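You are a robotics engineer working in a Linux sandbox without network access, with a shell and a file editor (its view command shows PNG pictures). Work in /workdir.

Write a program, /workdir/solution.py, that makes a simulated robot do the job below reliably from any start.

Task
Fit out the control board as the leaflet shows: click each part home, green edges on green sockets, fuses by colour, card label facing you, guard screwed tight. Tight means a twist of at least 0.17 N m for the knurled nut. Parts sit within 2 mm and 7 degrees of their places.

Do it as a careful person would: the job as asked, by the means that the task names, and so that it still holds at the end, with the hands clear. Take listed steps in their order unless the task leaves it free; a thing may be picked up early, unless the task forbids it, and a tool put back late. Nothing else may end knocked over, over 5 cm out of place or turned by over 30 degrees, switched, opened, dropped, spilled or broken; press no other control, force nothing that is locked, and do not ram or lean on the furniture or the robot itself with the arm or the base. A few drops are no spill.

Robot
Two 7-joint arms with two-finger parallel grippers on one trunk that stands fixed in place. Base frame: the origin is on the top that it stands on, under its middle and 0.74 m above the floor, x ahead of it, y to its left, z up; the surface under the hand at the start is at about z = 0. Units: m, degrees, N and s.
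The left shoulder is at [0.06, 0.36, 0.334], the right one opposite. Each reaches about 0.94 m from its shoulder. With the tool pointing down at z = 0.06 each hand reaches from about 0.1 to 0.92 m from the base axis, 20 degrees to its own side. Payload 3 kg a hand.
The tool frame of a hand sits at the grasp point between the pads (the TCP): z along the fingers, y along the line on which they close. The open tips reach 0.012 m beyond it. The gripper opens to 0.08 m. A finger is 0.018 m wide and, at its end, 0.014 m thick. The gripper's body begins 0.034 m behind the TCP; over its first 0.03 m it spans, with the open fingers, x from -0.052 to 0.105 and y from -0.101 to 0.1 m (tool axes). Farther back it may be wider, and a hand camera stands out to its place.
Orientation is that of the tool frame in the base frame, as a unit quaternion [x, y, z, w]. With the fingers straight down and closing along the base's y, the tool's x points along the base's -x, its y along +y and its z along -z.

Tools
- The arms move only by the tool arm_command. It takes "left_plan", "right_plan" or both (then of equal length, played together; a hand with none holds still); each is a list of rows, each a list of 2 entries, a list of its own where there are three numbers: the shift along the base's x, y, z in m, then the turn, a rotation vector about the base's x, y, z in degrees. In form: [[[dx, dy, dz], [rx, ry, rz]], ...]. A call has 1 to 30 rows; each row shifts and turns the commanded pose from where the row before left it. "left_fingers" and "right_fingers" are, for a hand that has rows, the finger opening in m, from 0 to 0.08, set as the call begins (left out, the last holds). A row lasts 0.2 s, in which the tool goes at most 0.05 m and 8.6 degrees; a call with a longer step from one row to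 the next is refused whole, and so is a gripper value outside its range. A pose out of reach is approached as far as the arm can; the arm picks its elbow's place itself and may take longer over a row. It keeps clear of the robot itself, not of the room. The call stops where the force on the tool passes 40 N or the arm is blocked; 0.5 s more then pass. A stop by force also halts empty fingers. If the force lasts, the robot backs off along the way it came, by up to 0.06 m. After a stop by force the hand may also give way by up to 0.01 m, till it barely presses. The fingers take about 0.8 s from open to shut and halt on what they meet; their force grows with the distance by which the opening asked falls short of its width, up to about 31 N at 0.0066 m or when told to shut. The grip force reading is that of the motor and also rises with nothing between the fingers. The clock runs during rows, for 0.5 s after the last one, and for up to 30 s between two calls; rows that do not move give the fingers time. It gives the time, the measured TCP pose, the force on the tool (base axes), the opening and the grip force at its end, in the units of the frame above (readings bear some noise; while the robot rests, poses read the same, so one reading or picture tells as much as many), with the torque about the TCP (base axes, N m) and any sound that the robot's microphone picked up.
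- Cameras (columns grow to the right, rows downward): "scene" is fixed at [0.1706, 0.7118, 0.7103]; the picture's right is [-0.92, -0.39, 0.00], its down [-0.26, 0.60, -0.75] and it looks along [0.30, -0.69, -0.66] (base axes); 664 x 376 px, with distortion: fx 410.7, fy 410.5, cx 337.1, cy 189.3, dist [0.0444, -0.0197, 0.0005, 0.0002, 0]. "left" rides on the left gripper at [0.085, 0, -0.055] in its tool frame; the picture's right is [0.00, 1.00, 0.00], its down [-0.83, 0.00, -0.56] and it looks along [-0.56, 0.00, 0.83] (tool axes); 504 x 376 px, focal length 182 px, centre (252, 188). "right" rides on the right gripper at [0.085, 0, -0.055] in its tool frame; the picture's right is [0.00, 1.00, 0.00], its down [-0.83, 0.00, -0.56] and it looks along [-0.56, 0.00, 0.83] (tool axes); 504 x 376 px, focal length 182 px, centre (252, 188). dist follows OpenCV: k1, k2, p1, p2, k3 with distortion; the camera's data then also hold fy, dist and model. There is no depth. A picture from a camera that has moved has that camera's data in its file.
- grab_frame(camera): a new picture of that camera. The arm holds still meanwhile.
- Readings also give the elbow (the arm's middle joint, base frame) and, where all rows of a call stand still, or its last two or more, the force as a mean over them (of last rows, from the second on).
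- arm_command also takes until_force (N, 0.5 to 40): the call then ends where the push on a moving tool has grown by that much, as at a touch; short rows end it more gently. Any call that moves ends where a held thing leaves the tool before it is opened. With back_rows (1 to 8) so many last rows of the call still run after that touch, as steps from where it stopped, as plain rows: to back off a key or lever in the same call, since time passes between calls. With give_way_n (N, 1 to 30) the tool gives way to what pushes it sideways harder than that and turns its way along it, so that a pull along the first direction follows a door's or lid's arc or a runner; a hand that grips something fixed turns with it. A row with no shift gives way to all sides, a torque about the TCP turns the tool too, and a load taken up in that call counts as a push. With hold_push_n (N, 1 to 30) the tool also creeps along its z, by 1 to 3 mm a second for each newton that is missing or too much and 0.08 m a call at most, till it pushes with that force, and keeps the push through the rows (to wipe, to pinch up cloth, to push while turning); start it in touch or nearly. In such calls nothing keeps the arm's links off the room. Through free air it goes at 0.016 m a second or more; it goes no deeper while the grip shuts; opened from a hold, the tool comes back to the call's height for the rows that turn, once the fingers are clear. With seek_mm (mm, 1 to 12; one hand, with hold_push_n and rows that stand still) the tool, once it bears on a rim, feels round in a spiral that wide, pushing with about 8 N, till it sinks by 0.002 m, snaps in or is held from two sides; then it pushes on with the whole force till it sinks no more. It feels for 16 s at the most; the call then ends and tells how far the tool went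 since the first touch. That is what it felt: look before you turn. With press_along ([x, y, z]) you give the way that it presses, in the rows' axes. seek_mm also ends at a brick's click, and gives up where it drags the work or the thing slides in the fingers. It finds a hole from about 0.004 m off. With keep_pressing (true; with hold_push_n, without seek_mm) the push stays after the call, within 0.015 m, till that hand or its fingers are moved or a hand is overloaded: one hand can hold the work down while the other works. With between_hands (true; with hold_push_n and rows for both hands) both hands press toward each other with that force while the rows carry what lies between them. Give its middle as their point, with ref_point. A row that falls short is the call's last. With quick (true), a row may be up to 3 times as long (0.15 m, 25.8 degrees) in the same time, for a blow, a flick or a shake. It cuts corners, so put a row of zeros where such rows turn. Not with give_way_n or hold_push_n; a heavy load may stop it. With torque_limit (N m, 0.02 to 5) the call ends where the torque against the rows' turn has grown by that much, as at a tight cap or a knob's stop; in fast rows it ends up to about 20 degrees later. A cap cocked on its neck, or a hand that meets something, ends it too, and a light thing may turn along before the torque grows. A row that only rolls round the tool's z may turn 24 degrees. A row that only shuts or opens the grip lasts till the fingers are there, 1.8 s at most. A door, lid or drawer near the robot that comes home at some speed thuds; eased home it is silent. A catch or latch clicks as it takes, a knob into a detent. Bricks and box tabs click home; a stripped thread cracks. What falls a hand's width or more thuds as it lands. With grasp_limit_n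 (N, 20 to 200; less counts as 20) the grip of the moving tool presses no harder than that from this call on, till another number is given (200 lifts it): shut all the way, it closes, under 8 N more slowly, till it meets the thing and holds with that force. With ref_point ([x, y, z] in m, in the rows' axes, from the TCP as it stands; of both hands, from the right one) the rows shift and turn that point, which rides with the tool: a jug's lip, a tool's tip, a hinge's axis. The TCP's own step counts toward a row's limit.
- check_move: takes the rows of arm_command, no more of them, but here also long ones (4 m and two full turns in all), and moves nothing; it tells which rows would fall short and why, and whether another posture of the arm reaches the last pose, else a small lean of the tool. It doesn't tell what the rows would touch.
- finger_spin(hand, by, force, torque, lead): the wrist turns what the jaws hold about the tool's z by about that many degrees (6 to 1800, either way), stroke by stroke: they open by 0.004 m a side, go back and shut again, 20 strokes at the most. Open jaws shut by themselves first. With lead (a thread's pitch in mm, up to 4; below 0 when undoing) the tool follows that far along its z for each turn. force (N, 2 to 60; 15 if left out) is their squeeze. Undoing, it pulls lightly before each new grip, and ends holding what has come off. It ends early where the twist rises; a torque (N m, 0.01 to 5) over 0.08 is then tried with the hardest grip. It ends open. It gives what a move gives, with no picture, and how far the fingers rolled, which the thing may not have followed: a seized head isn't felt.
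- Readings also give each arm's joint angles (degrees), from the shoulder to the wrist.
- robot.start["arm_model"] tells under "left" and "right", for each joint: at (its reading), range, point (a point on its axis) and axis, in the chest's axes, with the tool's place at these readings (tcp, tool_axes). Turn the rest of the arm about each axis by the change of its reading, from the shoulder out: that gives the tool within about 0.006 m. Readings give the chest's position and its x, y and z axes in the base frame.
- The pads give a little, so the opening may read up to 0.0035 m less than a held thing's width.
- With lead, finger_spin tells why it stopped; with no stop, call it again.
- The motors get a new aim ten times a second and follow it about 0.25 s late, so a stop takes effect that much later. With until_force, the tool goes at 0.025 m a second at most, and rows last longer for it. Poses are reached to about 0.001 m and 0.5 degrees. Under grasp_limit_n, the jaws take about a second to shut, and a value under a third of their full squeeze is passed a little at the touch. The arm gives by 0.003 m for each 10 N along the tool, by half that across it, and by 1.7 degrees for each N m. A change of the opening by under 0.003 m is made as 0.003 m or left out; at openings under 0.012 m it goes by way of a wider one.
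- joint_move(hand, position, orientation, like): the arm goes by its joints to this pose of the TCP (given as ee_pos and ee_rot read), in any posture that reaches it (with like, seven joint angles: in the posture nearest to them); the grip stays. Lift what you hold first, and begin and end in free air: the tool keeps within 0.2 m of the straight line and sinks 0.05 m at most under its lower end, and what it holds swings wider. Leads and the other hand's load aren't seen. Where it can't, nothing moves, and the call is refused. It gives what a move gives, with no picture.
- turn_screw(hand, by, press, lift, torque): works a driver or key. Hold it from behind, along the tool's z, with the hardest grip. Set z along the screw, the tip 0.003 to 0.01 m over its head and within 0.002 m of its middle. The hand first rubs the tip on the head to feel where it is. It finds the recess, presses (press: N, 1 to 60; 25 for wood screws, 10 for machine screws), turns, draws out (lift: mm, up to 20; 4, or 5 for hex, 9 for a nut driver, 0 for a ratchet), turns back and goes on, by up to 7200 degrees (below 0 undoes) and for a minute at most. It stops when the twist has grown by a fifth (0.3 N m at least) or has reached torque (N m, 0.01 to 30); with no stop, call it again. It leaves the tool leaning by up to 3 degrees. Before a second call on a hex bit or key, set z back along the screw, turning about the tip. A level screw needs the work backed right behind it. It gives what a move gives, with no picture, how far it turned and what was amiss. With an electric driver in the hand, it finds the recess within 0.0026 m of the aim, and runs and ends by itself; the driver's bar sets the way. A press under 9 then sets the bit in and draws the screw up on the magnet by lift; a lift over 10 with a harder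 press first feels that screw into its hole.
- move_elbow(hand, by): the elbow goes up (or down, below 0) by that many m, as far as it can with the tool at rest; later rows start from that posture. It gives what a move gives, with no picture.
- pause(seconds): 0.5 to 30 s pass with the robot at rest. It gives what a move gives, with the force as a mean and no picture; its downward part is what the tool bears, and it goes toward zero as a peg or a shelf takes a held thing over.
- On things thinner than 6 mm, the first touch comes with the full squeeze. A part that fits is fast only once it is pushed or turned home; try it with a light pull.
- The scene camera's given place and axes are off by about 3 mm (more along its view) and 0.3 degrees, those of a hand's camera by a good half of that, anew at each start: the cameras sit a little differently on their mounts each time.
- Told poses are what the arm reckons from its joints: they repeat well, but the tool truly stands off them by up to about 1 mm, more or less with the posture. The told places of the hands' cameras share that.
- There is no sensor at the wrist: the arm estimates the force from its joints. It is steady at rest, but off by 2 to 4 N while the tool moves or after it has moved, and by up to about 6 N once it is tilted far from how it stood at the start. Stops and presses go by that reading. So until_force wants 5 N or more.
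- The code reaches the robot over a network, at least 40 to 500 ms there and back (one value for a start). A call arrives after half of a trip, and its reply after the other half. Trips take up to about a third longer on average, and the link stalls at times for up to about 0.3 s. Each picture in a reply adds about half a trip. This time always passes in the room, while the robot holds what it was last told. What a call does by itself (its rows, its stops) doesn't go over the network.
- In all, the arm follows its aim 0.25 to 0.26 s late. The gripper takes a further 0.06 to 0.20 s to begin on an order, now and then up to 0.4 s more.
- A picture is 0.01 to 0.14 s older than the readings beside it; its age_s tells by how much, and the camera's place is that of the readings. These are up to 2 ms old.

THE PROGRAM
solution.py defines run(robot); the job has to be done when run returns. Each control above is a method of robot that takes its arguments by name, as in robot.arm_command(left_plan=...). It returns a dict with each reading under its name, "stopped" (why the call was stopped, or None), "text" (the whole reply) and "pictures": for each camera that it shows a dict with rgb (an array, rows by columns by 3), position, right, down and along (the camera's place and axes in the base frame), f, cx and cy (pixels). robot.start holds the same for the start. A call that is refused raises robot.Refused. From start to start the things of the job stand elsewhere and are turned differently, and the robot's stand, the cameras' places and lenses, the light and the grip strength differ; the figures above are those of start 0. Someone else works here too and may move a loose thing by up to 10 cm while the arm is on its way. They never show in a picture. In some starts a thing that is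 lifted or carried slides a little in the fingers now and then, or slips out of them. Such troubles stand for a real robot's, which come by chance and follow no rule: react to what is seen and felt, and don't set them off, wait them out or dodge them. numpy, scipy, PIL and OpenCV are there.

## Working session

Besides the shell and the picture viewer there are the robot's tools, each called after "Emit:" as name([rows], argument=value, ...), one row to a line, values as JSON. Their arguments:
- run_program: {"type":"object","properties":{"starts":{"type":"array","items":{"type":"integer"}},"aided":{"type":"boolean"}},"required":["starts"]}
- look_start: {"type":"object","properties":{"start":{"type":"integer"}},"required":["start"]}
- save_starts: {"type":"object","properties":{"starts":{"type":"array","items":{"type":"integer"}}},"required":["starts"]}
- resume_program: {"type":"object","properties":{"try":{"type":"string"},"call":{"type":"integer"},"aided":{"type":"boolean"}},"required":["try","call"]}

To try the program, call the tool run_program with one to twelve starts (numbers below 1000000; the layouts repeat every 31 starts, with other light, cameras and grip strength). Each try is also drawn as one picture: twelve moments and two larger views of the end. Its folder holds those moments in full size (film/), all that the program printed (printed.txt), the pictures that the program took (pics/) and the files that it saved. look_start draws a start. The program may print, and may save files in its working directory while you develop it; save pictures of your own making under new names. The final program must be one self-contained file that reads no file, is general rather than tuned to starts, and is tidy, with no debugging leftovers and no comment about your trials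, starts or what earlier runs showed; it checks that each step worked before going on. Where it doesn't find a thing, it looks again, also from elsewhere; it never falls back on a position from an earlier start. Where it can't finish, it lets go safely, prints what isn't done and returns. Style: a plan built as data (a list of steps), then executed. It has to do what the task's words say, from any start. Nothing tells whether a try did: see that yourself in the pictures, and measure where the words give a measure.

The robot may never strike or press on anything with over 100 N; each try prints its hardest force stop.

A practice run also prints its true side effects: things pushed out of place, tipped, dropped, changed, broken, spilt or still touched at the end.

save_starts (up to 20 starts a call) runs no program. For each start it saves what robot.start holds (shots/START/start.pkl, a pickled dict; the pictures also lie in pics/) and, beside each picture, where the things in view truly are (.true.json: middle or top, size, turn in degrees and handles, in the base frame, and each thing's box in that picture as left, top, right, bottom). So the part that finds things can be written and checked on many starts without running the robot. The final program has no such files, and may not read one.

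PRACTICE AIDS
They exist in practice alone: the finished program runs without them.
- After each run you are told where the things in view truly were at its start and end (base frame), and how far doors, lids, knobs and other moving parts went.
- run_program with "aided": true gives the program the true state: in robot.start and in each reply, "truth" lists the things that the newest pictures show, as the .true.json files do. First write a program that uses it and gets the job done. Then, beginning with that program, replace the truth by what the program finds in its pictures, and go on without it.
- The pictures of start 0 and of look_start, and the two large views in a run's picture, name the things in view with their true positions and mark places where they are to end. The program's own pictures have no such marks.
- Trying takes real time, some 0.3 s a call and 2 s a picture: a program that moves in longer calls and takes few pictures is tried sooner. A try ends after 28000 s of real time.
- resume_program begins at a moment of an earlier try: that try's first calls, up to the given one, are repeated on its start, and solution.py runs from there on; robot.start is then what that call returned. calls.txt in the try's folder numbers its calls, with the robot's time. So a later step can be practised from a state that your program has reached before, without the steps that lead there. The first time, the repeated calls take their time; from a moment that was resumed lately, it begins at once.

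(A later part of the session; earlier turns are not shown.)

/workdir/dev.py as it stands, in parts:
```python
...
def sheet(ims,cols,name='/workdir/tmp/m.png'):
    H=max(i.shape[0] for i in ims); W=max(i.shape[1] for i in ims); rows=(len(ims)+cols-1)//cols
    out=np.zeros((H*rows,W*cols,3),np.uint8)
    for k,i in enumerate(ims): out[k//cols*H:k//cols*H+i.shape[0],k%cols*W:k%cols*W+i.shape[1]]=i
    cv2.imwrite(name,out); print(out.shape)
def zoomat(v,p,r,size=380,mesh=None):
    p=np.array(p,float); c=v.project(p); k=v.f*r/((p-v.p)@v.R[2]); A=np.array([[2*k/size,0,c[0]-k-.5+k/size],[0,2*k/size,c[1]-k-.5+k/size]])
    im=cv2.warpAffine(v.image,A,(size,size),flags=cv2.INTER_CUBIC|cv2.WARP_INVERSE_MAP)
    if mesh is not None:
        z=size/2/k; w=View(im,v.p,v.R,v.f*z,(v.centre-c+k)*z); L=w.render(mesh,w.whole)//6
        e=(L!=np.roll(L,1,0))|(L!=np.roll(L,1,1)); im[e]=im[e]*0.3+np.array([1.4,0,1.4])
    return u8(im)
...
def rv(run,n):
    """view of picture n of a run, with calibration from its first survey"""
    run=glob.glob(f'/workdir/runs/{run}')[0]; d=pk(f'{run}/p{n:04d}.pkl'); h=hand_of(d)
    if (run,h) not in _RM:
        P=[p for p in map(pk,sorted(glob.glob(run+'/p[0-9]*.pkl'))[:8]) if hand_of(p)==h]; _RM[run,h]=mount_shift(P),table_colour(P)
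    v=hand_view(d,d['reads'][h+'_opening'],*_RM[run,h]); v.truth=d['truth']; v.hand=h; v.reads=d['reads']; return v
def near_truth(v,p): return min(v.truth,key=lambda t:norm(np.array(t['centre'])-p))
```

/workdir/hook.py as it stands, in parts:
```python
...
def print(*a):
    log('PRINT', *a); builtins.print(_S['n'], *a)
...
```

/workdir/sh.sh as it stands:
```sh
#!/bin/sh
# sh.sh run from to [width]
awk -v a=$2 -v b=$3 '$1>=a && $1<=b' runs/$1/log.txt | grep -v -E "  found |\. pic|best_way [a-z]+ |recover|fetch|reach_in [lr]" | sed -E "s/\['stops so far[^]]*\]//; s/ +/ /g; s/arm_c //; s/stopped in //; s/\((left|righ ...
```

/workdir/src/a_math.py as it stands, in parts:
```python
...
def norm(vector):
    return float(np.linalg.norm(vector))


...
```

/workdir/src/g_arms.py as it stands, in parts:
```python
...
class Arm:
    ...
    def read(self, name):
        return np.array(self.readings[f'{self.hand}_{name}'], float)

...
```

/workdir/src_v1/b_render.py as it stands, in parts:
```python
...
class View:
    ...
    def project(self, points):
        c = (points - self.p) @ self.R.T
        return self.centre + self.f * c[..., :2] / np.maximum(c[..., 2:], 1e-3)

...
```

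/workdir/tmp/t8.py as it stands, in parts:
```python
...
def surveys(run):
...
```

Emit:
run_program(starts=[98,109,102,95], aided=true)

```text
start 98: the program ran to its end; ended at 1643 s after 850 calls; force stops 0; side effects: none; picture: runs/029_start98/film.png
truly, at the start (base frame, m): driver guard middle [0.335, -0.412, 0.005], turned 172.0 degrees; stepper driver middle [0.2, 0.274, 0.008], turned -22.0 degrees; stepper driver middle [0.052, 0.081, 0.008], turned -120.0 degrees; stepper driver middle [0.206, 0.004, 0.008], turned 125.0 degrees; stepper driver middle [0.2, 0.114, 0.008], turned -108.0 degrees; stepper driver middle [0.166, -0.058, 0.008], turned -134.0 degrees; fuse middle [0.238, -0.179, 0.002], turned 102.0 degrees; fuse middle [0.317, -0.144, 0.003], turned -10.0 degrees; wireless module middle [0.136, 0.244, 0.007], turned 69.0 degrees; knurled nut middle [0.303, -0.265, 0.007], turned -55.0 degrees; knurled nut middle [0.423, -0.122, 0.007], turned -165.0 degrees; leaflet middle [0.581, -0.027, 0.133], turned -92.0 degrees
truly, at the end (base frame, m): driver guard middle [0.343, -0.003, 0.068], turned -90.0 degrees; stepper driver middle [0.343, 0.018, 0.029], turned -90.0 degrees; stepper driver middle [0.343, 0.046, 0.029], turned -90.0 degrees; stepper driver middle [0.343, -0.066, 0.029], turned -90.0 degrees; stepper driver middle [0.343, -0.038, 0.029], turned -89.0 degrees; stepper driver middle [0.343, -0.01, 0.029], turned -90.0 degrees; fuse middle [0.285, 0.063, 0.026], turned 90.0 degrees; fuse middle [0.285, 0.028, 0.027], turned 90.0 degrees; wireless module middle [0.285, -0.018, 0.024], turned -91.0 degrees; memory card middle [0.285, -0.072, 0.03], turned -89.0 degrees; knurled nut middle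 [0.303, -0.265, 0.007], turned -55.0 degrees; knurled nut middle [0.423, -0.122, 0.007], turned -165.0 degrees; gear guard middle [0.32, 0.589, 0.088], turned -90.0 degrees; scrap tray middle [0.33, 0.78, 0.014], turned -90.0 degrees; cross brace middle [0.35, -0.855, 0.005], turned -82.0 degrees; ring gear middle [0.185, -0.9, 0.008], turned -90.0 degrees
280 driver X: the stepper driver is no longer where it was
586 guard: the guard slipped (forced)
628 guard: no guard is found within reach
665 guard: no guard is found within reach
702 guard: no guard is found within reach
739 guard: no guard is found within reach
776 guard: no guard is found within reach
813 guard: no guard is found within reach
850 guard: no guard is found within reach
850 Not done: guard, right nut, left nut

start 109: the program ran to its end; ended at 2241 s after 1125 calls; force stops 0; side effects: none; picture: runs/029_start109/film.png
truly, at the start (base frame, m): driver guard middle [0.372, -0.196, 0.005], turned -77.0 degrees; stepper driver middle [0.051, 0.212, 0.008], turned -156.0 degrees; stepper driver middle [0.388, 0.029, 0.008], turned -96.0 degrees; stepper driver middle [0.171, -0.085, 0.008], turned -119.0 degrees; stepper driver middle [0.353, 0.075, 0.008], turned -11.0 degrees; stepper driver middle [0.235, 0.195, 0.008], turned 64.0 degrees; fuse middle [0.278, -0.21, 0.002], turned -134.0 degrees; fuse middle [0.275, -0.12, 0.002], turned -33.0 degrees; wireless module middle [0.404, 0.286, 0.007], turned 116.0 degrees; memory card middle [0.155, -0.266, 0.021], turned -116.0 degrees; knurled nut middle [0.414, 0.1, 0.007], turned -136.0 degrees; knurled nut middle [0.068, -0.041, 0.007], turned -91.0 degrees; leaflet middle [0.561, -0.052, 0.133], turned -88.0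 degrees
truly, at the end (base frame, m): driver guard middle [0.293, 0.04, 0.051], turned -90.0 degrees; stepper driver middle [0.293, 0.096, 0.029], turned -90.0 degrees; stepper driver middle [0.293, 0.068, 0.029], turned -90.0 degrees; stepper driver middle [0.293, 0.012, 0.029], turned -90.0 degrees; stepper driver middle [0.293, -0.016, 0.029], turned -90.0 degrees; stepper driver middle [0.293, 0.04, 0.029], turned -90.0 degrees; fuse middle [0.235, 0.112, 0.026], turned 90.0 degrees; fuse middle [0.235, 0.078, 0.026], turned 90.0 degrees; wireless module middle [0.235, 0.032, 0.023], turned -90.0 degrees; memory card middle [0.235, -0.022, 0.031], turned -91.0 degrees; knurled nut middle [0.359, 0.065, 0.013], turned 42.0 degrees; knurled nut middle [0.293, -0.045, 0.063], turned 142.0 degrees; new gear middle [0.27, 0.618, 0.072], turned -82.0 degrees; cross brace middle [0.3, -0.805, 0.005], turned -82.0 degrees; ring gear middle [0.135, -0.85, 0.008], turned -90.0 degrees; sun gear middle [0.3, -0.915, 0.034], turned -80.0 degrees
235 driver X: the right hand did not get hold of the stepper driver
385 blue fuse: the blue fuse slipped (forced)
650 right nut: the knurled nut slipped (forced)
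807 left nut: the knurled nut is no longer where it was
853 left nut: the knurled nut is no longer where it was
898 left nut: the knurled nut is no longer where it was
943 left nut: the knurled nut is no longer where it was
988 left nut: the knurled nut is no longer where it was
1033 left nut: the knurled nut is no longer where it was
1078 left nut: the knurled nut is no longer where it was
1123 left nut: the knurled nut is no longer where it was
1125 Not done: left nut

start 102: the program ran to its end; ended at 1639 s after 878 calls; force stops 0; side effects: none; picture: runs/029_start102/film.png
truly, at the start (base frame, m): driver guard middle [0.369, -0.15, 0.005], turned -79.0 degrees; stepper driver middle [0.46, 0.122, 0.008], turned -18.0 degrees; stepper driver middle [0.187, 0.165, 0.008], turned -146.0 degrees; stepper driver middle [0.451, 0.016, 0.008], turned 105.0 degrees; stepper driver middle [0.319, 0.408, 0.008], turned 125.0 degrees; stepper driver middle [0.175, 0.239, 0.008], turned -86.0 degrees; fuse middle [0.17, -0.14, 0.002], turned -17.0 degrees; fuse middle [0.181, 0.064, 0.002], turned -2.0 degrees; wireless module middle [0.489, 0.304, 0.007], turned 180.0 degrees; memory card middle [0.224, -0.188, 0.021], turned -99.0 degrees; knurled nut middle [0.194, -0.002, 0.007], turned 59.0 degrees; leaflet middle [0.626, 0.091, 0.133], turned -87.0 degrees; slot rack middle [0.232, -0.138, 0.009], turned -99.0 degrees
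truly, at the end (base frame, m): driver guard middle [0.369, -0.15, 0.005], turned -79.0 degrees; stepper driver middle [0.343, 0.146, 0.029], turned -90.0 degrees; stepper driver middle [0.343, 0.09, 0.029], turned -91.0 degrees; stepper driver middle [0.343, 0.118, 0.029], turned -90.0 degrees; fuse middle [0.285, 0.162, 0.026], turned 90.0 degrees; fuse middle [0.285, 0.128, 0.027], turned -90.0 degrees; wireless module middle [0.282, 0.082, 0.029], turned -90.0 degrees; memory card middle [0.224, -0.188, 0.021], turned -99.0 degrees; knurled nut middle [0.194, -0.002, 0.007], turned 59.0 degrees; knurled nut middle [0.092, -0.002, 0.007], turned -164.0 degrees; ring gear middle [0.185, -0.8, 0.008], turned -90.0 degrees; cross brace middle [0.35, -0.755, 0.005], turned -82.0 degrees; sun gear middle [0.35, -0.865, 0.034], turned -80.0 degrees; cracked gear middle [0.3, 0.53, 0.012], turned -90.0 degrees; gearbox base middle [0.25, -1.025, 0.034], turned -90.0 degrees
57 driver E1: the stepper driver slipped (forced)
159 driver E0: the stepper driver slipped (forced)
400 driver X: no stepper driver is found within reach
614 wireless module: the wireless module slipped (forced)
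656 wireless module: no wireless module is found within reach
693 wireless module: no wireless module is found within reach
730 wireless module: no wireless module is found within reach
767 wireless module: no wireless module is found within reach
804 wireless module: no wireless module is found within reach
841 wireless module: no wireless module is found within reach
878 wireless module: no wireless module is found within reach
878 Not done: wireless module, memory card, guard, right nut, left nut

start 95: the program ran to its end; ended at 1834 s after 1113 calls; force stops 0; side effects: none; picture: runs/029_start95/film.png
truly, at the start (base frame, m): driver guard middle [0.509, -0.313, 0.005], turned -173.0 degrees; stepper driver middle [0.248, 0.232, 0.008], turned -112.0 degrees; stepper driver middle [0.238, 0.29, 0.008], turned 33.0 degrees; stepper driver middle [0.458, 0.268, 0.008], turned 16.0 degrees; fuse middle [0.368, -0.259, 0.002], turned -117.0 degrees; fuse middle [0.323, -0.207, 0.002], turned 125.0 degrees; wireless module middle [0.427, 0.214, 0.007], turned 22.0 degrees; memory card middle [0.276, -0.321, 0.021], turned -89.0 degrees; knurled nut middle [0.226, -0.175, 0.007], turned 178.0 degrees; leaflet middle [0.639, 0.06, 0.133], turned -99.0 degrees; slot rack middle [0.276, -0.271, 0.009], turned -89.0 degrees
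truly, at the end (base frame, m): driver guard middle [0.415, 0.025, 0.028], turned 28.0 degrees; stepper driver middle [0.343, -0.038, 0.029], turned -90.0 degrees; stepper driver middle [0.343, 0.018, 0.029], turned -90.0 degrees; stepper driver middle [0.343, -0.01, 0.029], turned -90.0 degrees; stepper driver middle [0.343, -0.066, 0.029], turned -90.0 degrees; stepper driver middle [0.343, 0.046, 0.029], turned -90.0 degrees; fuse middle [0.285, 0.063, 0.026], turned 90.0 degrees; fuse middle [0.285, 0.028, 0.026], turned 90.0 degrees; wireless module middle [0.285, -0.018, 0.024], turned -90.0 degrees; memory card middle [0.285, -0.072, 0.03], turned -90.0 degrees; knurled nut middle [0.226, -0.175, 0.007], turned 178.0 degrees; cross brace middle [0.35, -0.855, 0.005], turned -82.0 degrees; ring gear middle [0.185, -0.9, 0.008], turned -90.0 degrees; sun gear middle [0.35, -0.965, 0.034], turned -80.0 degrees; cracked gear middle [0.3, 0.43, 0.012], turned -90.0 degrees
316 blue fuse: the blue fuse slipped (forced)
564 memory card: the memory card does not click home
653 memory card: the memory card does not click home
673 memory card: the left hand did not get hold of the memory card
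727 memory card: the right hand did not get hold of the memory card
828 guard: the guard slipped (forced)
888 guard: the guard is no longer where it was
928 guard: no guard is found within reach
965 guard: no guard is found within reach
1002 guard: no guard is found within reach
1039 guard: no guard is found within reach
1076 guard: no guard is found within reach
1113 guard: no guard is found within reach
1113 Not done: guard, right nut, left nut
```

```bash
cd /workdir; cat > tmp/b7.py <<'E'
exec(open('/workdir/tmp/t8.py').read().split("if __name__")[0])
ims=[]
for run,name,p,r in (('029_start98','guard',(0.343,-0.003,0.06),0.11),('029_start95','guard',(0.40,0.025,0.028),0.11),('029_start109','nut',(0.359,0.065,0.013),0.04),('029_start102','module',(0.282,0.082,0.029),0.04)):
    s=surveys(run)[-1]; V=[rv(run,n) for n in s['pics']]
    V=[v for v in sorted(V,key=lambda v:norm(v.p-p)) if 60<v.project(np.array(p))[0]<440 and 30<v.project(np.array(p))[1]<230][:3]
    ims+=[zoomat(v,p,r,330) for v in V]; t=near_truth(V[0],np.array(p)); print(run,[(t['centre'],t['yaw'],t.get('tilt')) for t in V[0].truth if name in t['name']])
sheet(ims,6)
E
./py tmp/b7.py; grep -E "found (guard|wireless|knurled)" runs/029_start98/log.txt | tail -3 | cut -c1-110;  grep -E "found (guard|wireless)" runs/029_start95/log.txt | tail -3| cut -c1-110; grep -E "found (wireless)" runs/029_start102/log.txt | tail -2| cut -c1-110;  grep -E "found (knurled)" runs/029_start109/log.txt | tail -4| cut -c1-110
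```

```text
029_start98 [([0.343, -0.003, 0.068], -90.0, 0), ([0.32, 0.589, 0.088], -90.0, 0)]
029_start95 [([0.415, 0.025, 0.028], 28.0, 14)]
029_start109 [([0.359, 0.065, 0.013], 42.0, 90), ([0.293, -0.045, 0.063], 142.0, 0)]
029_start102 [([0.282, 0.082, 0.029], -90.0, 35)]
(660, 1980, 3)
 850 1642.6     found wireless module[284.7 -17.9 24.1]h-90 up[0. 0. 1.] s1.00
 850 1642.6     found knurled nut[304.0 -264.5 6.7]h-2 up[0. 0. 1.] s0.83
 850 1642.6     found knurled nut[423.6 -121.2 6.8]h-3 up[0. 0. 1.] s0.79
1039 1684.3     found wireless module[285.5 -18.2 24.6]h-90 up[0. 0. 1.] s1.00
1076 1758.5     found wireless module[285.5 -18.2 24.6]h-90 up[0. 0. 1.] s1.00
1113 1834.2     found wireless module[285.5 -18.2 24.6]h-90 up[0. 0. 1.] s1.00
 767 1399.2     found wireless module[297.5 622.5 6.3]h-90 up[0. 0. 1.] s0.39
 841 1560.3     found wireless module[293.1 623.1 6.1]h-88 up[0. 0. 1.] s0.41
1073 2102.4     found knurled nut[293.6 -44.2 63.1]h-120 up[-0.  0.  1.] s1.00
1073 2102.4     found knurled nut[358.6 64.8 12.6]h135 up[-1.  0.  0.] s0.42
1118 2201.9     found knurled nut[293.6 -44.2 63.1]h-120 up[-0.  0.  1.] s1.00
1118 2201.9     found knurled nut[358.8 64.7 12.3]h135 up[-1.  0.  0.] s0.41
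```

View /workdir/tmp/m.png

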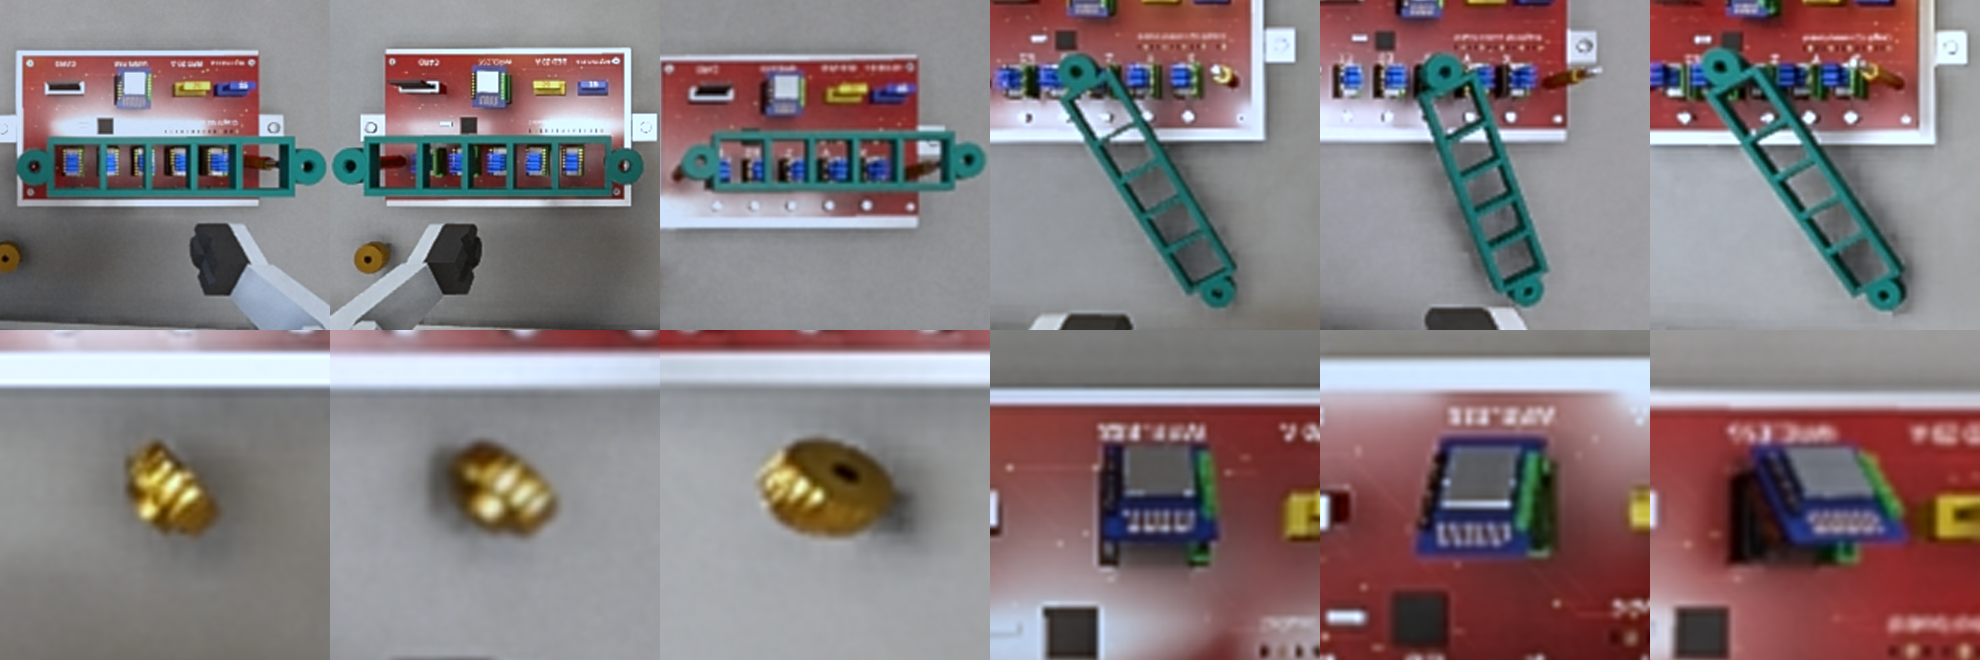

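```bash
cd /workdir && ./sh.sh 029_start95 488 565 175 | grep -v -E "joint 0|^[0-9]+ travel|REFUSED|inspect_load|^[0-9]+ (gauge|aim|lower) [lr]" | head -64
```

```text
489 look_again left memory card[276.7 -320.5 20.5]h90 up[0. 0. 1.] s0.82
490 look_again = memory card[277.6 -321.9 20.5]h91 up[0. 0. 1.] s0.38
490 TRUTH memory card [0.276, -0.321, 0.021] -89.0 0 err [1.6 -0.9 -0.5]
491 . l 3 -> [276.4 -308.1 58.1]y91 l-30,-0 F [3.8, 0.8, 0.7] op 0.0139 0.0 
492 . l 13 force=6 -> [277.8 -319.6 37.9]y91 l-30,-0 F [3.8, 1.2, 0.6] op 0.0139 0.1 
492 reach_in = True
493 . l 1 fingers=0.0 -> [277.7 -319.7 37.8]y91 l-30,-0 F [4.8, -0.3, -0.2] op 0.0014 37.8 
493 take = True
494 . l 8 -> [277.6 -289.2 105.7]y91 l-30,-0 F [4.1, -1.0, -0.2] op 0.0014 38.0 
494 click_home left memory card
499 load [-1.6 0.1 -1.0] sw-0.2 s0.20
499 TRUTH memory card [0.285, -0.073, 0.066] 90.0 1 err [0.8 -0.7 0.2]
499 aim = [285.8 -71.5 48.6]y-90 l30,0
500 . l 3 -> [285.8 -71.8 66.9]y-70 l28,10 F [1.5, 0.4, 1.3] op 0.0014 38.0 
501 . l 11 force=6 -> [285.5 -72.3 60.3]y-70 l28,10 F [2.4, 1.9, 1.8] op 0.0014 38.2 row 6 : TOUCH
502 . l 3 n=6 -> [285.6 -72.4 60.3]y-70 l28,10 F [1.6, 3.7, 7.0] op 0.0014 38.0 
502 lower = 0.0117
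503 . l 3 -> [285.3 -71.6 68.2]y-70 l28,10 F [-1.4, 0.0, -1.3] op 0.0014 38.0 
506 load [-1.8 0.1 -1.1] sw-0.3 s0.21
506 TRUTH memory card [0.285, -0.072, 0.066] 90.0 0 err [0.7 -0.5 -0.1]
506 aim = [286.0 -71.8 48.6]y-90 l30,0
506 gauge = [286.0 -72.6 46.6]y-90 l30,0
507 . l 3 -> [285.9 -72.5 64.8]y-90 l31,0 F [1.8, 0.6, 1.5] op 0.0014 38.1 
508 . l 11 force=6 -> [285.4 -73.0 51.7]y-90 l31,-0 F [-1.8, 1.3, 0.0] op 0.0014 38.1 row 9 : TOUCH
509 . l 3 n=6 -> [285.6 -73.1 51.2]y-90 l30,0 F [-4.2, 3.2, 6.6] op 0.0014 37.9 
509 lower = 0.0046
509 press left [286.0 -72.6 46.6]y-90 l30,0
510 . l 2 -> [285.5 -73.2 50.8]y-90 l30,0 F [-3.4, 1.9, 8.7] op 0.0014 38.3 
511 . l 2 -> [285.6 -73.1 48.3]y-90 l31,0 F [-4.4, 1.4, 9.0] op 0.0014 38.0 
512 . l 2 -> [285.5 -73.2 46.2]y-90 l31,0 F [-3.6, 2.9, 10.2] op 0.0014 37.8 
513 . l 2 -> [285.5 -73.2 46.2]y-90 l30,0 F [-4.9, 5.2, 16.5] op 0.0014 37.9 
514 . l 2 -> [285.5 -73.2 46.2]y-90 l30,0 F [-5.7, 7.7, 22.7] op 0.0014 38.3 
515 . l 2 -> [285.5 -73.1 46.2]y-90 l30,0 F [-5.4, 7.5, 27.6] op 0.0014 38.0 
516 . l 2 -> [285.6 -73.1 46.2]y-90 l30,0 F [-6.1, 9.7, 33.7] op 0.0014 38.2 
517 . l 2 -> [285.4 -73.1 46.2]y-90 l30,0 F [-1.7, -1.0, 6.2] op 0.0014 38.2 
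517 press = False
518 . l 4 -> [285.6 -72.7 64.6]y-90 l30,0 F [2.1, -0.7, -0.5] op 0.0014 38.2 
521 load [-1.6 0.0 -1.1] sw-0.2 s0.24
521 TRUTH memory card [0.285, -0.071, 0.067] 90.0 1 err [0.5 -0.9 -0.3]
521 aim = [286.0 -71.9 48.8]y-90 l30,0
522 . l 3 -> [285.8 -71.7 67.1]y-70 l28,10 F [-0.2, -0.7, 1.7] op 0.0014 38.1 
523 . l 11 force=6 -> [285.9 -72.4 60.1]y-70 l28,10 F [-0.6, 0.0, 2.1] op 0.0014 38.2 row 6 : TOUCH
524 . l 3 n=6 -> [286.0 -72.5 60.0]y-70 l28,10 F [-1.5, 1.7, 7.5] op 0.0014 38.7 
524 lower = 0.0112
525 . l 2 -> [285.9 -72.2 68.3]y-70 l28,10 F [0.7, 0.1, -0.6] op 0.0014 38.3 
528 load [-1.8 0.1 -1.1] sw-0.3 s0.21
528 TRUTH memory card [0.285, -0.072, 0.067] 90.0 1 err [0.8 -0.6 -0.7]
528 aim = [286.0 -71.7 48.9]y-90 l30,0
528 gauge = [286.0 -72.7 46.3]y-90 l30,0
529 . l 3 -> [285.6 -72.8 64.6]y-90 l30,0 F [1.2, 1.0, -0.2] op 0.0014 37.6 
530 . l 11 force=6 -> [285.5 -73.0 54.2]y-90 l30,0 F [1.2, -0.4, -0.5] op 0.0014 37.7 row 7 : TOUCH
531 . l 3 n=6 -> [285.6 -73.0 52.6]y-90 l30,0 F [-1.7, -1.0, 3.1] op 0.0014 38.0 
531 lower = 0.0063
531 press left [286.0 -72.7 46.3]y-90 l30,0
532 . l 2 -> [285.8 -73.0 51.3]y-90 l30,0 F [-3.2, 1.2, 6.5] op 0.0014 38.6 
533 . l 2 -> [285.4 -73.0 50.2]y-90 l30,0 F [0.0, 1.8, 8.9] op 0.0014 37.5 
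534 . l 2 -> [285.6 -73.0 48.2]y-90 l30,0 F [-2.9, -0.2, 8.2] op 0.0014 37.7 
535 . l 2 -> [285.4 -73.0 46.1]y-90 l30,0 F [-2.2, 0.0, 8.5] op 0.0014 37.6 
536 . l 2 -> [285.4 -73.0 46.1]y-90 l30,0 F [-3.4, 2.6, 14.3] op 0.0014 37.7 
537 . l 2 -> [285.4 -73.0 46.1]y-90 l30,0 F [-3.2, 2.6, 19.2] op 0.0014 37.5 
538 . l 2 -> [285.4 -73.0 46.1]y-90 l30,0 F [-4.0, 4.9, 25.4] op 0.0014 37.5 
539 . l 2 -> [285.4 -73.0 46.1]y-90 l30,0 F [-3.5, 4.3, 30.1] op 0.0014 37.7 
540 . l 2 -> [285.4 -73.0 46.1]y-90 l30,0 F [-4.0, 5.5, 33.4] op 0.0014 38.2 
541 . l 2 -> [285.3 -73.0 46.1]y-90 l30,0 F [-1.1, 2.4, 11.8] op 0.0014 38.1 
```

```bash
cd /workdir && ./sh.sh 029_start95 866 890 175 | grep -v -E "joint 0|^[0-9]+ travel|REFUSED"; ./sh.sh 029_start109 222 236 175 | grep -v -E "joint 0|^[0-9]+ travel|REFUSED"; ./sh.sh 029_start102 392 401 175 | grep -v -E "joint 0|^[0-9]+ travel|REFUSED";  sed -n 1,207p src/b_render.py
```

```text
869 best_way guard
869 best_way = Way(373 right guard[449.5 -95.7 3.0]h117 up[0. 0. 1.] s0.77 w38.0 meet None aside [440.0 40.0 0.0]y-153 l0,0)
869 take right guard[449.5 -95.7 3.0]h117 up[0. 0. 1.] s0.77 .
870 . r 1 fingers=0.05 -> [240.0 -710.4 329.5]y-60 l0,-0 F [-0.3, -0.5, 0.0] op 0.0499 0.2 
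873 look_again right guard[449.5 -95.7 3.0]h117 up[0. 0. 1.] s0.77
874 look_again = guard[447.7 -95.4 3.0]h117 up[0. 0. 1.] s0.67
874 TRUTH driver guard [0.449, -0.097, 0.005] 117.0 0 err [-1.3 1.6 -2.0]
875 . r 3 -> [443.7 -87.5 39.1]y117 l-13,-7 F [-0.8, -3.5, 1.3] op 0.0499 0.1 
876 . r 12 force=6 -> [448.0 -93.7 16.0]y117 l-13,-7 F [-1.2, -3.3, 2.3] op 0.0499 0.0 
877 . r 4 force=6 -> [447.0 -93.5 14.1]y118 l-13,-7 F [-1.1, -2.9, 1.5] op 0.0499 0.0 row 4 : TOUCH
877 reach_in = True
878 . r 1 fingers=0.0 -> [447.1 -93.5 14.2]y117 l-14,-7 F [-1.0, -2.9, 1.6] op 0.0371 38.1 
878 take = True
879 . r 9 -> [438.9 -80.1 88.4]y117 l-14,-7 F [-0.5, -1.9, -0.2] op 0.0371 38.1 
879 put_down right [440.0 40.0 0.0]y-153 l0,0
882 . r 5 -> [442.9 41.2 29.0]y27 l-7,14 F [2.2, -0.4, 5.3] op 0.0371 37.4 
883 . r 9 force=6 -> [442.4 40.7 29.1]y27 l-7,14 F [-0.3, -2.1, 1.9] op 0.0371 38.0 row 3 : TOUCH
884 . r 1 fingers=0.05 -> [442.5 40.7 29.2]y27 l-7,13 F [-0.1, -1.6, 0.1] op 0.0502 0.0 
885 . r 4 -> [454.0 47.1 74.2]y27 l-7,13 F [0.0, -0.6, -0.2] op 0.0502 0.2 
885 best_way guard
885 best_way = Way(14 right guard[440.0 40.0 5.0]h27 up[0. 0. 1.] s1.00 w37.6 meet None aside None)
885 take right guard[440.0 40.0 5.0]h27 up[0. 0. 1.] s1.00 .
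887 look_again right guard[440.0 40.0 5.0]h27 up[0. 0. 1.] s1.00
888 PRINT guard: the guard is no longer where it was
890 survey .
222 . r 4 -> [292.3 67.6 90.6]y90 l0,-0 F [-0.9, 1.3, 1.2] op 0.0202 0.0 
222 carry_out = True
222 carry_out driver X .
222 best_way = Way(807 right driver[50.7 212.8 8.7]h-156 up[ 0.97 0. -0.26] s0.80 w29.7 meet None aside [350.7 246.8 10.5]y144 l-44,-60)
222 take right driver[50.7 212.8 8.7]h-156 up[ 0.97 0. -0.26] s0.80 .
223 . r 1 fingers=0.0417 -> [292.4 67.7 90.6]y90 l0,-0 F [-1.0, 1.5, 1.1] op 0.0421 0.0 
228 look_again right driver[50.7 212.8 8.7]h-156 up[ 0.97 0. -0.26] s0.80
229 look_again = driver[50.4 211.2 8.3]h-157 up[ 0.97 0. -0.26] s0.70
229 TRUTH driver [0.051, 0.212, 0.008] -156.0 105 err [-0.6 -0.8 0.3]
230 . r 3 -> [47.2 200.4 38.1]y68 l18,-8 F [-0.2, 2.3, 1.3] op 0.0421 0.1 
231 . r 12 force=6 -> [51.3 209.5 17.3]y68 l19,-7 F [-1.0, 1.0, 2.2] op 0.0421 0.2 
232 . r 4 force=6 -> [50.8 208.9 14.6]y68 l18,-8 F [0.8, -0.3, 1.7] op 0.0421 0.1 row 4 : TOUCH
232 reach_in = True
233 . r 1 fingers=0.0 -> [50.8 209.0 14.6]y68 l19,-8 F [0.8, 0.1, 1.4] op 0.0122 33.3 
234 . r 1 fingers=0.0417 -> [50.8 209.0 14.6]y68 l19,-8 F [0.8, 0.2, 1.5] op 0.0421 0.1 
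235 . r 4 -> [42.7 188.9 71.1]y68 l19,-7 F [-0.2, 0.8, -0.8] op 0.0421 0.0 
235 PRINT driver X: the right hand did not get hold of the driver
392 . r 3 -> [342.1 117.9 54.9]y90 l0,-1 F [0.5, 0.2, -2.4] op 0.012 43.5 
393 . r 8 force=6 -> [342.9 117.9 44.9]y90 l0,0 F [-0.6, -2.4, -1.9] op 0.012 44.1 row 8 : TOUCH
394 . r 3 n=6 -> [342.9 118.1 44.7]y90 l0,-0 F [0.1, -4.2, 6.5] op 0.012 44.2 
394 lower = 0.0009
394 press right [342.2 117.8 43.8]y90 l0,-0
395 . r 2 -> [343.1 118.1 44.7]y90 l0,0 F [-2.3, -5.4, 10.9] op 0.012 44.0 
396 . r 2 -> [343.2 118.2 44.6]y90 l0,-0 F [-1.9, -7.8, 15.8] op 0.012 44.1 
397 . r 2 -> [342.7 117.7 43.4]y90 l0,-0 F [-3.2, -9.8, 18.3] op 0.012 44.2 ['heard: snap']
398 . r 1 -> [342.7 117.7 43.4]y90 l0,-0 F [0.0, -5.3, 8.4] op 0.012 44.3 
398 press = True
398 leave right driver Y
399 . r 1 fingers=0.0205 -> [342.6 117.6 43.3]y90 l0,-0 F [-0.1, -2.2, -2.3] op 0.02 0.0 
400 . r 4 -> [342.3 117.1 89.3]y90 l0,1 F [1.0, -1.3, -2.1] op 0.02 0.1 
400 carry_out = True
400 carry_out driver X .
400 PRINT driver X: no driver is found within reach


# ---------------------------------------------------------------- meshes and model fitting

COLOURS = {                                   # as seen on a top face, over the table's own colour
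    'table': (1.0, 1.0, 1.0), 'red': (1.05, 0.25, 0.27), 'black': (0.25, 0.23, 0.22), 'green': (0.40, 0.98, 0.42),
    'blue': (0.42, 0.60, 1.28), 'yellow': (1.55, 1.45, 0.48), 'brass': (1.18, 0.95, 0.40), 'white': (1.5, 1.5, 1.5),
    'steel': (1.3, 1.33, 1.4), 'teal': (0.15, 0.80, 0.75), 'navy': (0.62, 0.64, 0.95), 'slot': (0.3, 0.25, 0.2),
    'pad': (0.4, 0.4, 0.4), 'label': (1.6, 1.6, 1.6), 'pin': (1.45, 1.30, 0.75), 'mirror': (0.9, 0.3, 0.18),
    'mint': (0.75, 1.25, 0.75)}
MATERIALS = list(COLOURS)
FACINGS = np.vstack([np.eye(3), -np.eye(3)])


class Mesh:
    """Convex quads, each with a label for its material and for the way it faces."""

    def __init__(self, quads, labels):
        self.quads, self.labels = quads, labels

    def __add__(self, other):
        return Mesh(np.vstack([self.quads, other.quads]), np.r_[self.labels, other.labels])

    def placed(self, pose):
        return Mesh(pose @ self.quads, self.labels)

    @property
    def normals(self):
        q = self.quads
        n = np.cross(q[:, 2] - q[:, 0], q[:, 3] - q[:, 1])
        return n / np.linalg.norm(n, axis=1, keepdims=True)


NOTHING = Mesh(np.zeros((0, 4, 3)), np.zeros(0, int))


def joined(*meshes):
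    return sum(meshes, NOTHING)


def faces(material, quads):
    mesh = Mesh(np.array(quads, float) * MM, None)
    mesh.labels = 6 * MATERIALS.index(material) + np.argmax(mesh.normals @ FACINGS.T + 1e-6 * np.arange(6), axis=1)
    return mesh


def walls(outline, z0, z1):
    return [[(*a, z0), (*b, z0), (*b, z1), (*a, z1)] for a, b in zip(outline, np.roll(outline, -1, 0))]


def rectangle(x, y, long_x, long_y):
    return np.array([[-1, -1], [1, -1], [1, 1], [-1, 1]]) * [long_x / 2, long_y / 2] + [x, y]


def circle(x, y, diameter, sides=12):
    a = np.arange(sides) * 2 * np.pi / sides
    return np.stack([np.cos(a), np.sin(a)], 1) * diameter / 2 + [x, y]


def box(material, x, y, long_x, long_y, z0, z1):
    outline = rectangle(x, y, long_x, long_y)
    lids = [[(*c, z1) for c in outline], [(*c, z0) for c in outline[::-1]]]
    return faces(material, walls(outline, z0, z1) + lids)


def tube(material, outer, inner, z0, z1, lining=None):
    """A prism with a hole through it."""
    rings = list(zip(outer, np.roll(outer, -1, 0), np.roll(inner, -1, 0), inner))
    lids = [[(*c, z1) for c in ring] for ring in rings] + [[(*c, z0) for c in ring[::-1]] for ring in rings]
    return faces(material, walls(outer, z0, z1) + lids) + faces(lining or material, walls(inner[::-1], z0, z1))


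def rod(material, x, y, diameter, z0, z1, sides=8):
    outline = circle(x, y, diameter, sides)
    top = [[(*c, z1) for c in outline[[0, i, i + 1, i + 2]]] for i in range(1, sides - 2, 2)]
    return faces(material, walls(outline, z0, z1) + top)


class View:
    """A picture, over the table's own colour, with its camera and whatever stands in its way."""

    def __init__(self, image, p, R, f, centre, blocker=NOTHING):
        self.image, self.p, self.R, self.f, self.centre = image, p, R, f, np.asarray(centre, float)
        self.size = np.array(image.shape[1::-1])
        self.whole = np.zeros(2, int), self.size
        self.blocker = blocker

    def project(self, points):
        c = (points - self.p) @ self.R.T
        return self.centre + self.f * c[..., :2] / np.maximum(c[..., 2:], 1e-3)

    def point_at(self, pixels, z):
        """Where the rays through these pixels meet the level z."""
        xy = (np.asarray(pixels) - self.centre) / self.f
        rays = np.concatenate([xy, np.ones_like(xy[..., :1])], -1) @ self.R
        return self.p + rays * (z - self.p[2]) / np.minimum(rays[..., 2:], -1e-3)

    def window(self, mesh, margin):
        pixels = self.project(mesh.quads.reshape(-1, 3))
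        low = np.clip(np.floor(pixels.min(0)) - margin, 0, self.size).astype(int)
        high = np.clip(np.ceil(pixels.max(0)) + margin, 0, self.size).astype(int)
        return low, high

    def crop(self, window):
        (u0, v0), (u1, v1) = window
        return self.image[v0:v1, u0:u1]

    def render(self, mesh, window, fine=1):
        """The label of the nearest face at each sample of the window; 0 where there is none."""
        low, high = window
        size = (high - low) * fine
        xs, ys = [((low[i] + (np.arange(size[i]) + 0.5) / fine - self.centre[i]) / self.f).astype(np.float32)
                  for i in (0, 1)]
        V = (mesh.quads - self.p) @ self.R.T
        normals = np.cross(V[:, 2] - V[:, 0], V[:, 3] - V[:, 1])
        offsets = (normals * V[:, 0]).sum(1) - 1e-18
        planes = np.concatenate([np.cross(np.roll(V, -1, 1), V), (normals / offsets[:, None])[:, None]], 1)
        planes = planes.astype(np.float32)
        pixels = (self.project(mesh.quads) - low) * fine
        first = np.clip(pixels.min(1), 0, size).astype(int)
        last = np.clip(pixels.max(1) + 1, 0, size).astype(int)
        labels = np.zeros(size[::-1], np.int32)
        nearness = np.zeros(size[::-1], np.float32)
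        for i in np.flatnonzero((offsets < 0) & (last > first).all(1)):
            rows, columns = slice(first[i, 1], last[i, 1]), slice(first[i, 0], last[i, 0])
            a = planes[i, :, :, None]
            t = (a[:, 0] * xs[columns])[:, None] + (a[:, 1] * ys[rows] + a[:, 2])[:, :, None]
            hit = (t[:4].min(0) >= 0) & (t[4] > nearness[rows, columns])
            np.copyto(nearness[rows, columns], t[4], where=hit)
            np.copyto(labels[rows, columns], mesh.labels[i], where=hit)
        return labels


def expected_colours(mesh):
    """The colour that each label should show, darker the less its faces look upward."""
    colours = np.repeat(np.array(list(COLOURS.values()), np.float32), 6, axis=0)
    shade = np.ones(len(colours), np.float32)
    shade[mesh.labels] = 0.55 + 0.45 * mesh.normals[:, 2].clip(-0.3)
    return colours * shade[:, None]


def blurred(image, sigma):
    return cv2.GaussianBlur(image, (0, 0), sigma) if sigma else image


def shrunk(image, fine):
    return cv2.resize(image, (image.shape[1] // fine, image.shape[0] // fine), interpolation=cv2.INTER_AREA)


def grown(mask, pixels):
    kernel = cv2.getStructuringElement(cv2.MORPH_ELLIPSE, (2 * pixels + 1,) * 2)
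    return cv2.dilate(mask.astype(np.uint8), kernel) > 0


OPPONENT = np.array([[0.35, 0.35, 0.35], [0.7, -0.7, 0], [0.4, 0.4, -0.8]], np.float32)
LENS_BLUR = 0.55


class Comparison:
    """One picture against a model and its surroundings, edge by edge, with the model's colours fitted to it."""

    def __init__(self, view, mesh, context, scale, fine):
        self.view, self.context, self.scale, self.fine = view, context, scale, fine
        self.window = view.window(mesh, int(4 + 3 * scale))
        self.usable = (self.window[1] - self.window[0]).min() > 4
        if self.usable:
            self.mask = grown(view.render(mesh, self.window) > 0, int(2 + 1.5 * scale))
            hidden = view.render(mesh + Mesh(view.blocker.quads, 0 * view.blocker.labels - 1), self.window) < 0
            self.mask &= ~grown(hidden, int(1 + scale))
            self.usable = self.mask.sum() > 30
        if self.usable:
            self.seen = self.edges(view.crop(self.window) @ OPPONENT.T, 0)
            self.misfit = self.fit_colours(mesh + context)

    def edges(self, image, lens=LENS_BLUR):
        image = blurred(image, np.hypot(self.scale, lens))
        return (image - blurred(image, 2.0 + 1.5 * self.scale))[self.mask]

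    def fit_colours(self, mesh):
        """Fits each label's colour, within reason, and returns what is left unexplained."""
        labels = self.view.render(mesh, self.window, self.fine)
        self.colours = expected_colours(mesh) @ OPPONENT.T
        behind = self.mask & (labels[::self.fine, ::self.fine] == 0)
        if behind.any():
            self.colours[0] = OPPONENT @ np.median(self.view.crop(self.window)[behind], 0)
        shown = np.flatnonzero(np.bincount(labels.ravel()))
        basis = np.stack([self.edges(shrunk((labels == k).astype(np.float32), self.fine)) for k in shown], 1)
        guess = basis @ self.colours[shown]
        prior = self.colours[shown] * np.clip((guess * self.seen).sum() / ((guess * guess).sum() + 1e-9), 0.5, 1.5)
        energy = (basis * basis).sum(0)
        stiffness = 0.15 * energy + 0.01 * energy.mean() + 1e-4
        self.weights = np.ones(len(basis), np.float32)
        for _ in range(2):
            weighted = basis.T * self.weights
            change = np.linalg.solve(weighted @ basis + np.diag(stiffness), weighted @ (self.seen - basis @ prior))
            self.residual = self.seen - basis @ (prior + change)
            errors = (self.residual ** 2).sum(1)
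            self.noise = errors.mean() + 1e-9
            self.weights = 1 / (1 + errors / (3 * self.noise))
        self.colours[shown] = prior + change
        return errors.sum() + stiffness @ (change ** 2).sum(1)

    def predicted(self, mesh):
        image = np.take(self.colours, self.view.render(mesh + self.context, self.window, self.fine), axis=0)
        return self.edges(shrunk(image, self.fine))
```

```bash
cd /workdir && grep -E "found memory" runs/029_start95/log.txt | cut -c1-100 | head -4; cat > tmp/b7.py <<'E'
exec(open('/workdir/tmp/t8.py').read().split("if __name__")[0])
ims=[]; p=np.array((0.276,-0.321,0.025))
for run in ('029_start95','027_start64'):
    s=surveys(run)[1]; V=sorted([rv(run,n) for n in s['pics']],key=lambda v:norm(v.p-p))[:6]
    ims+=[zoomat(v,p,0.035,260) for v in V]; print([v.p.round(2) for v in V])
sheet(ims,6)
E
./py tmp/b7.py
```

```text
  22   26.2     found memory card[276.7 -320.1 20.5]h-89 up[0. 0. 1.] s0.76
 357  572.3     found memory card[276.7 -320.5 20.5]h90 up[0. 0. 1.] s0.82
 715 1080.3     found memory card[423.7 -18.4 2.7]h90 up[ 0. -1.  0.] s0.55
 768 1180.9     found memory card[423.7 -18.3 1.9]h90 up[ 0. -1.  0.] s0.55
[array([ 0.33, -0.28,  0.25]), array([ 0.22, -0.2 ,  0.23]), array([ 0.27, -0.42,  0.27]), array([ 0.26, -0.15,  0.27]), array([ 0.33, -0.06,  0.25]), array([ 0.4 , -0.42,  0.38])]
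[array([ 0.33, -0.28,  0.25]), array([ 0.22, -0.2 ,  0.23]), array([ 0.27, -0.42,  0.27]), array([ 0.26, -0.15,  0.27]), array([ 0.33, -0.06,  0.25]), array([ 0.4 , -0.42,  0.38])]
(520, 1560, 3)
```

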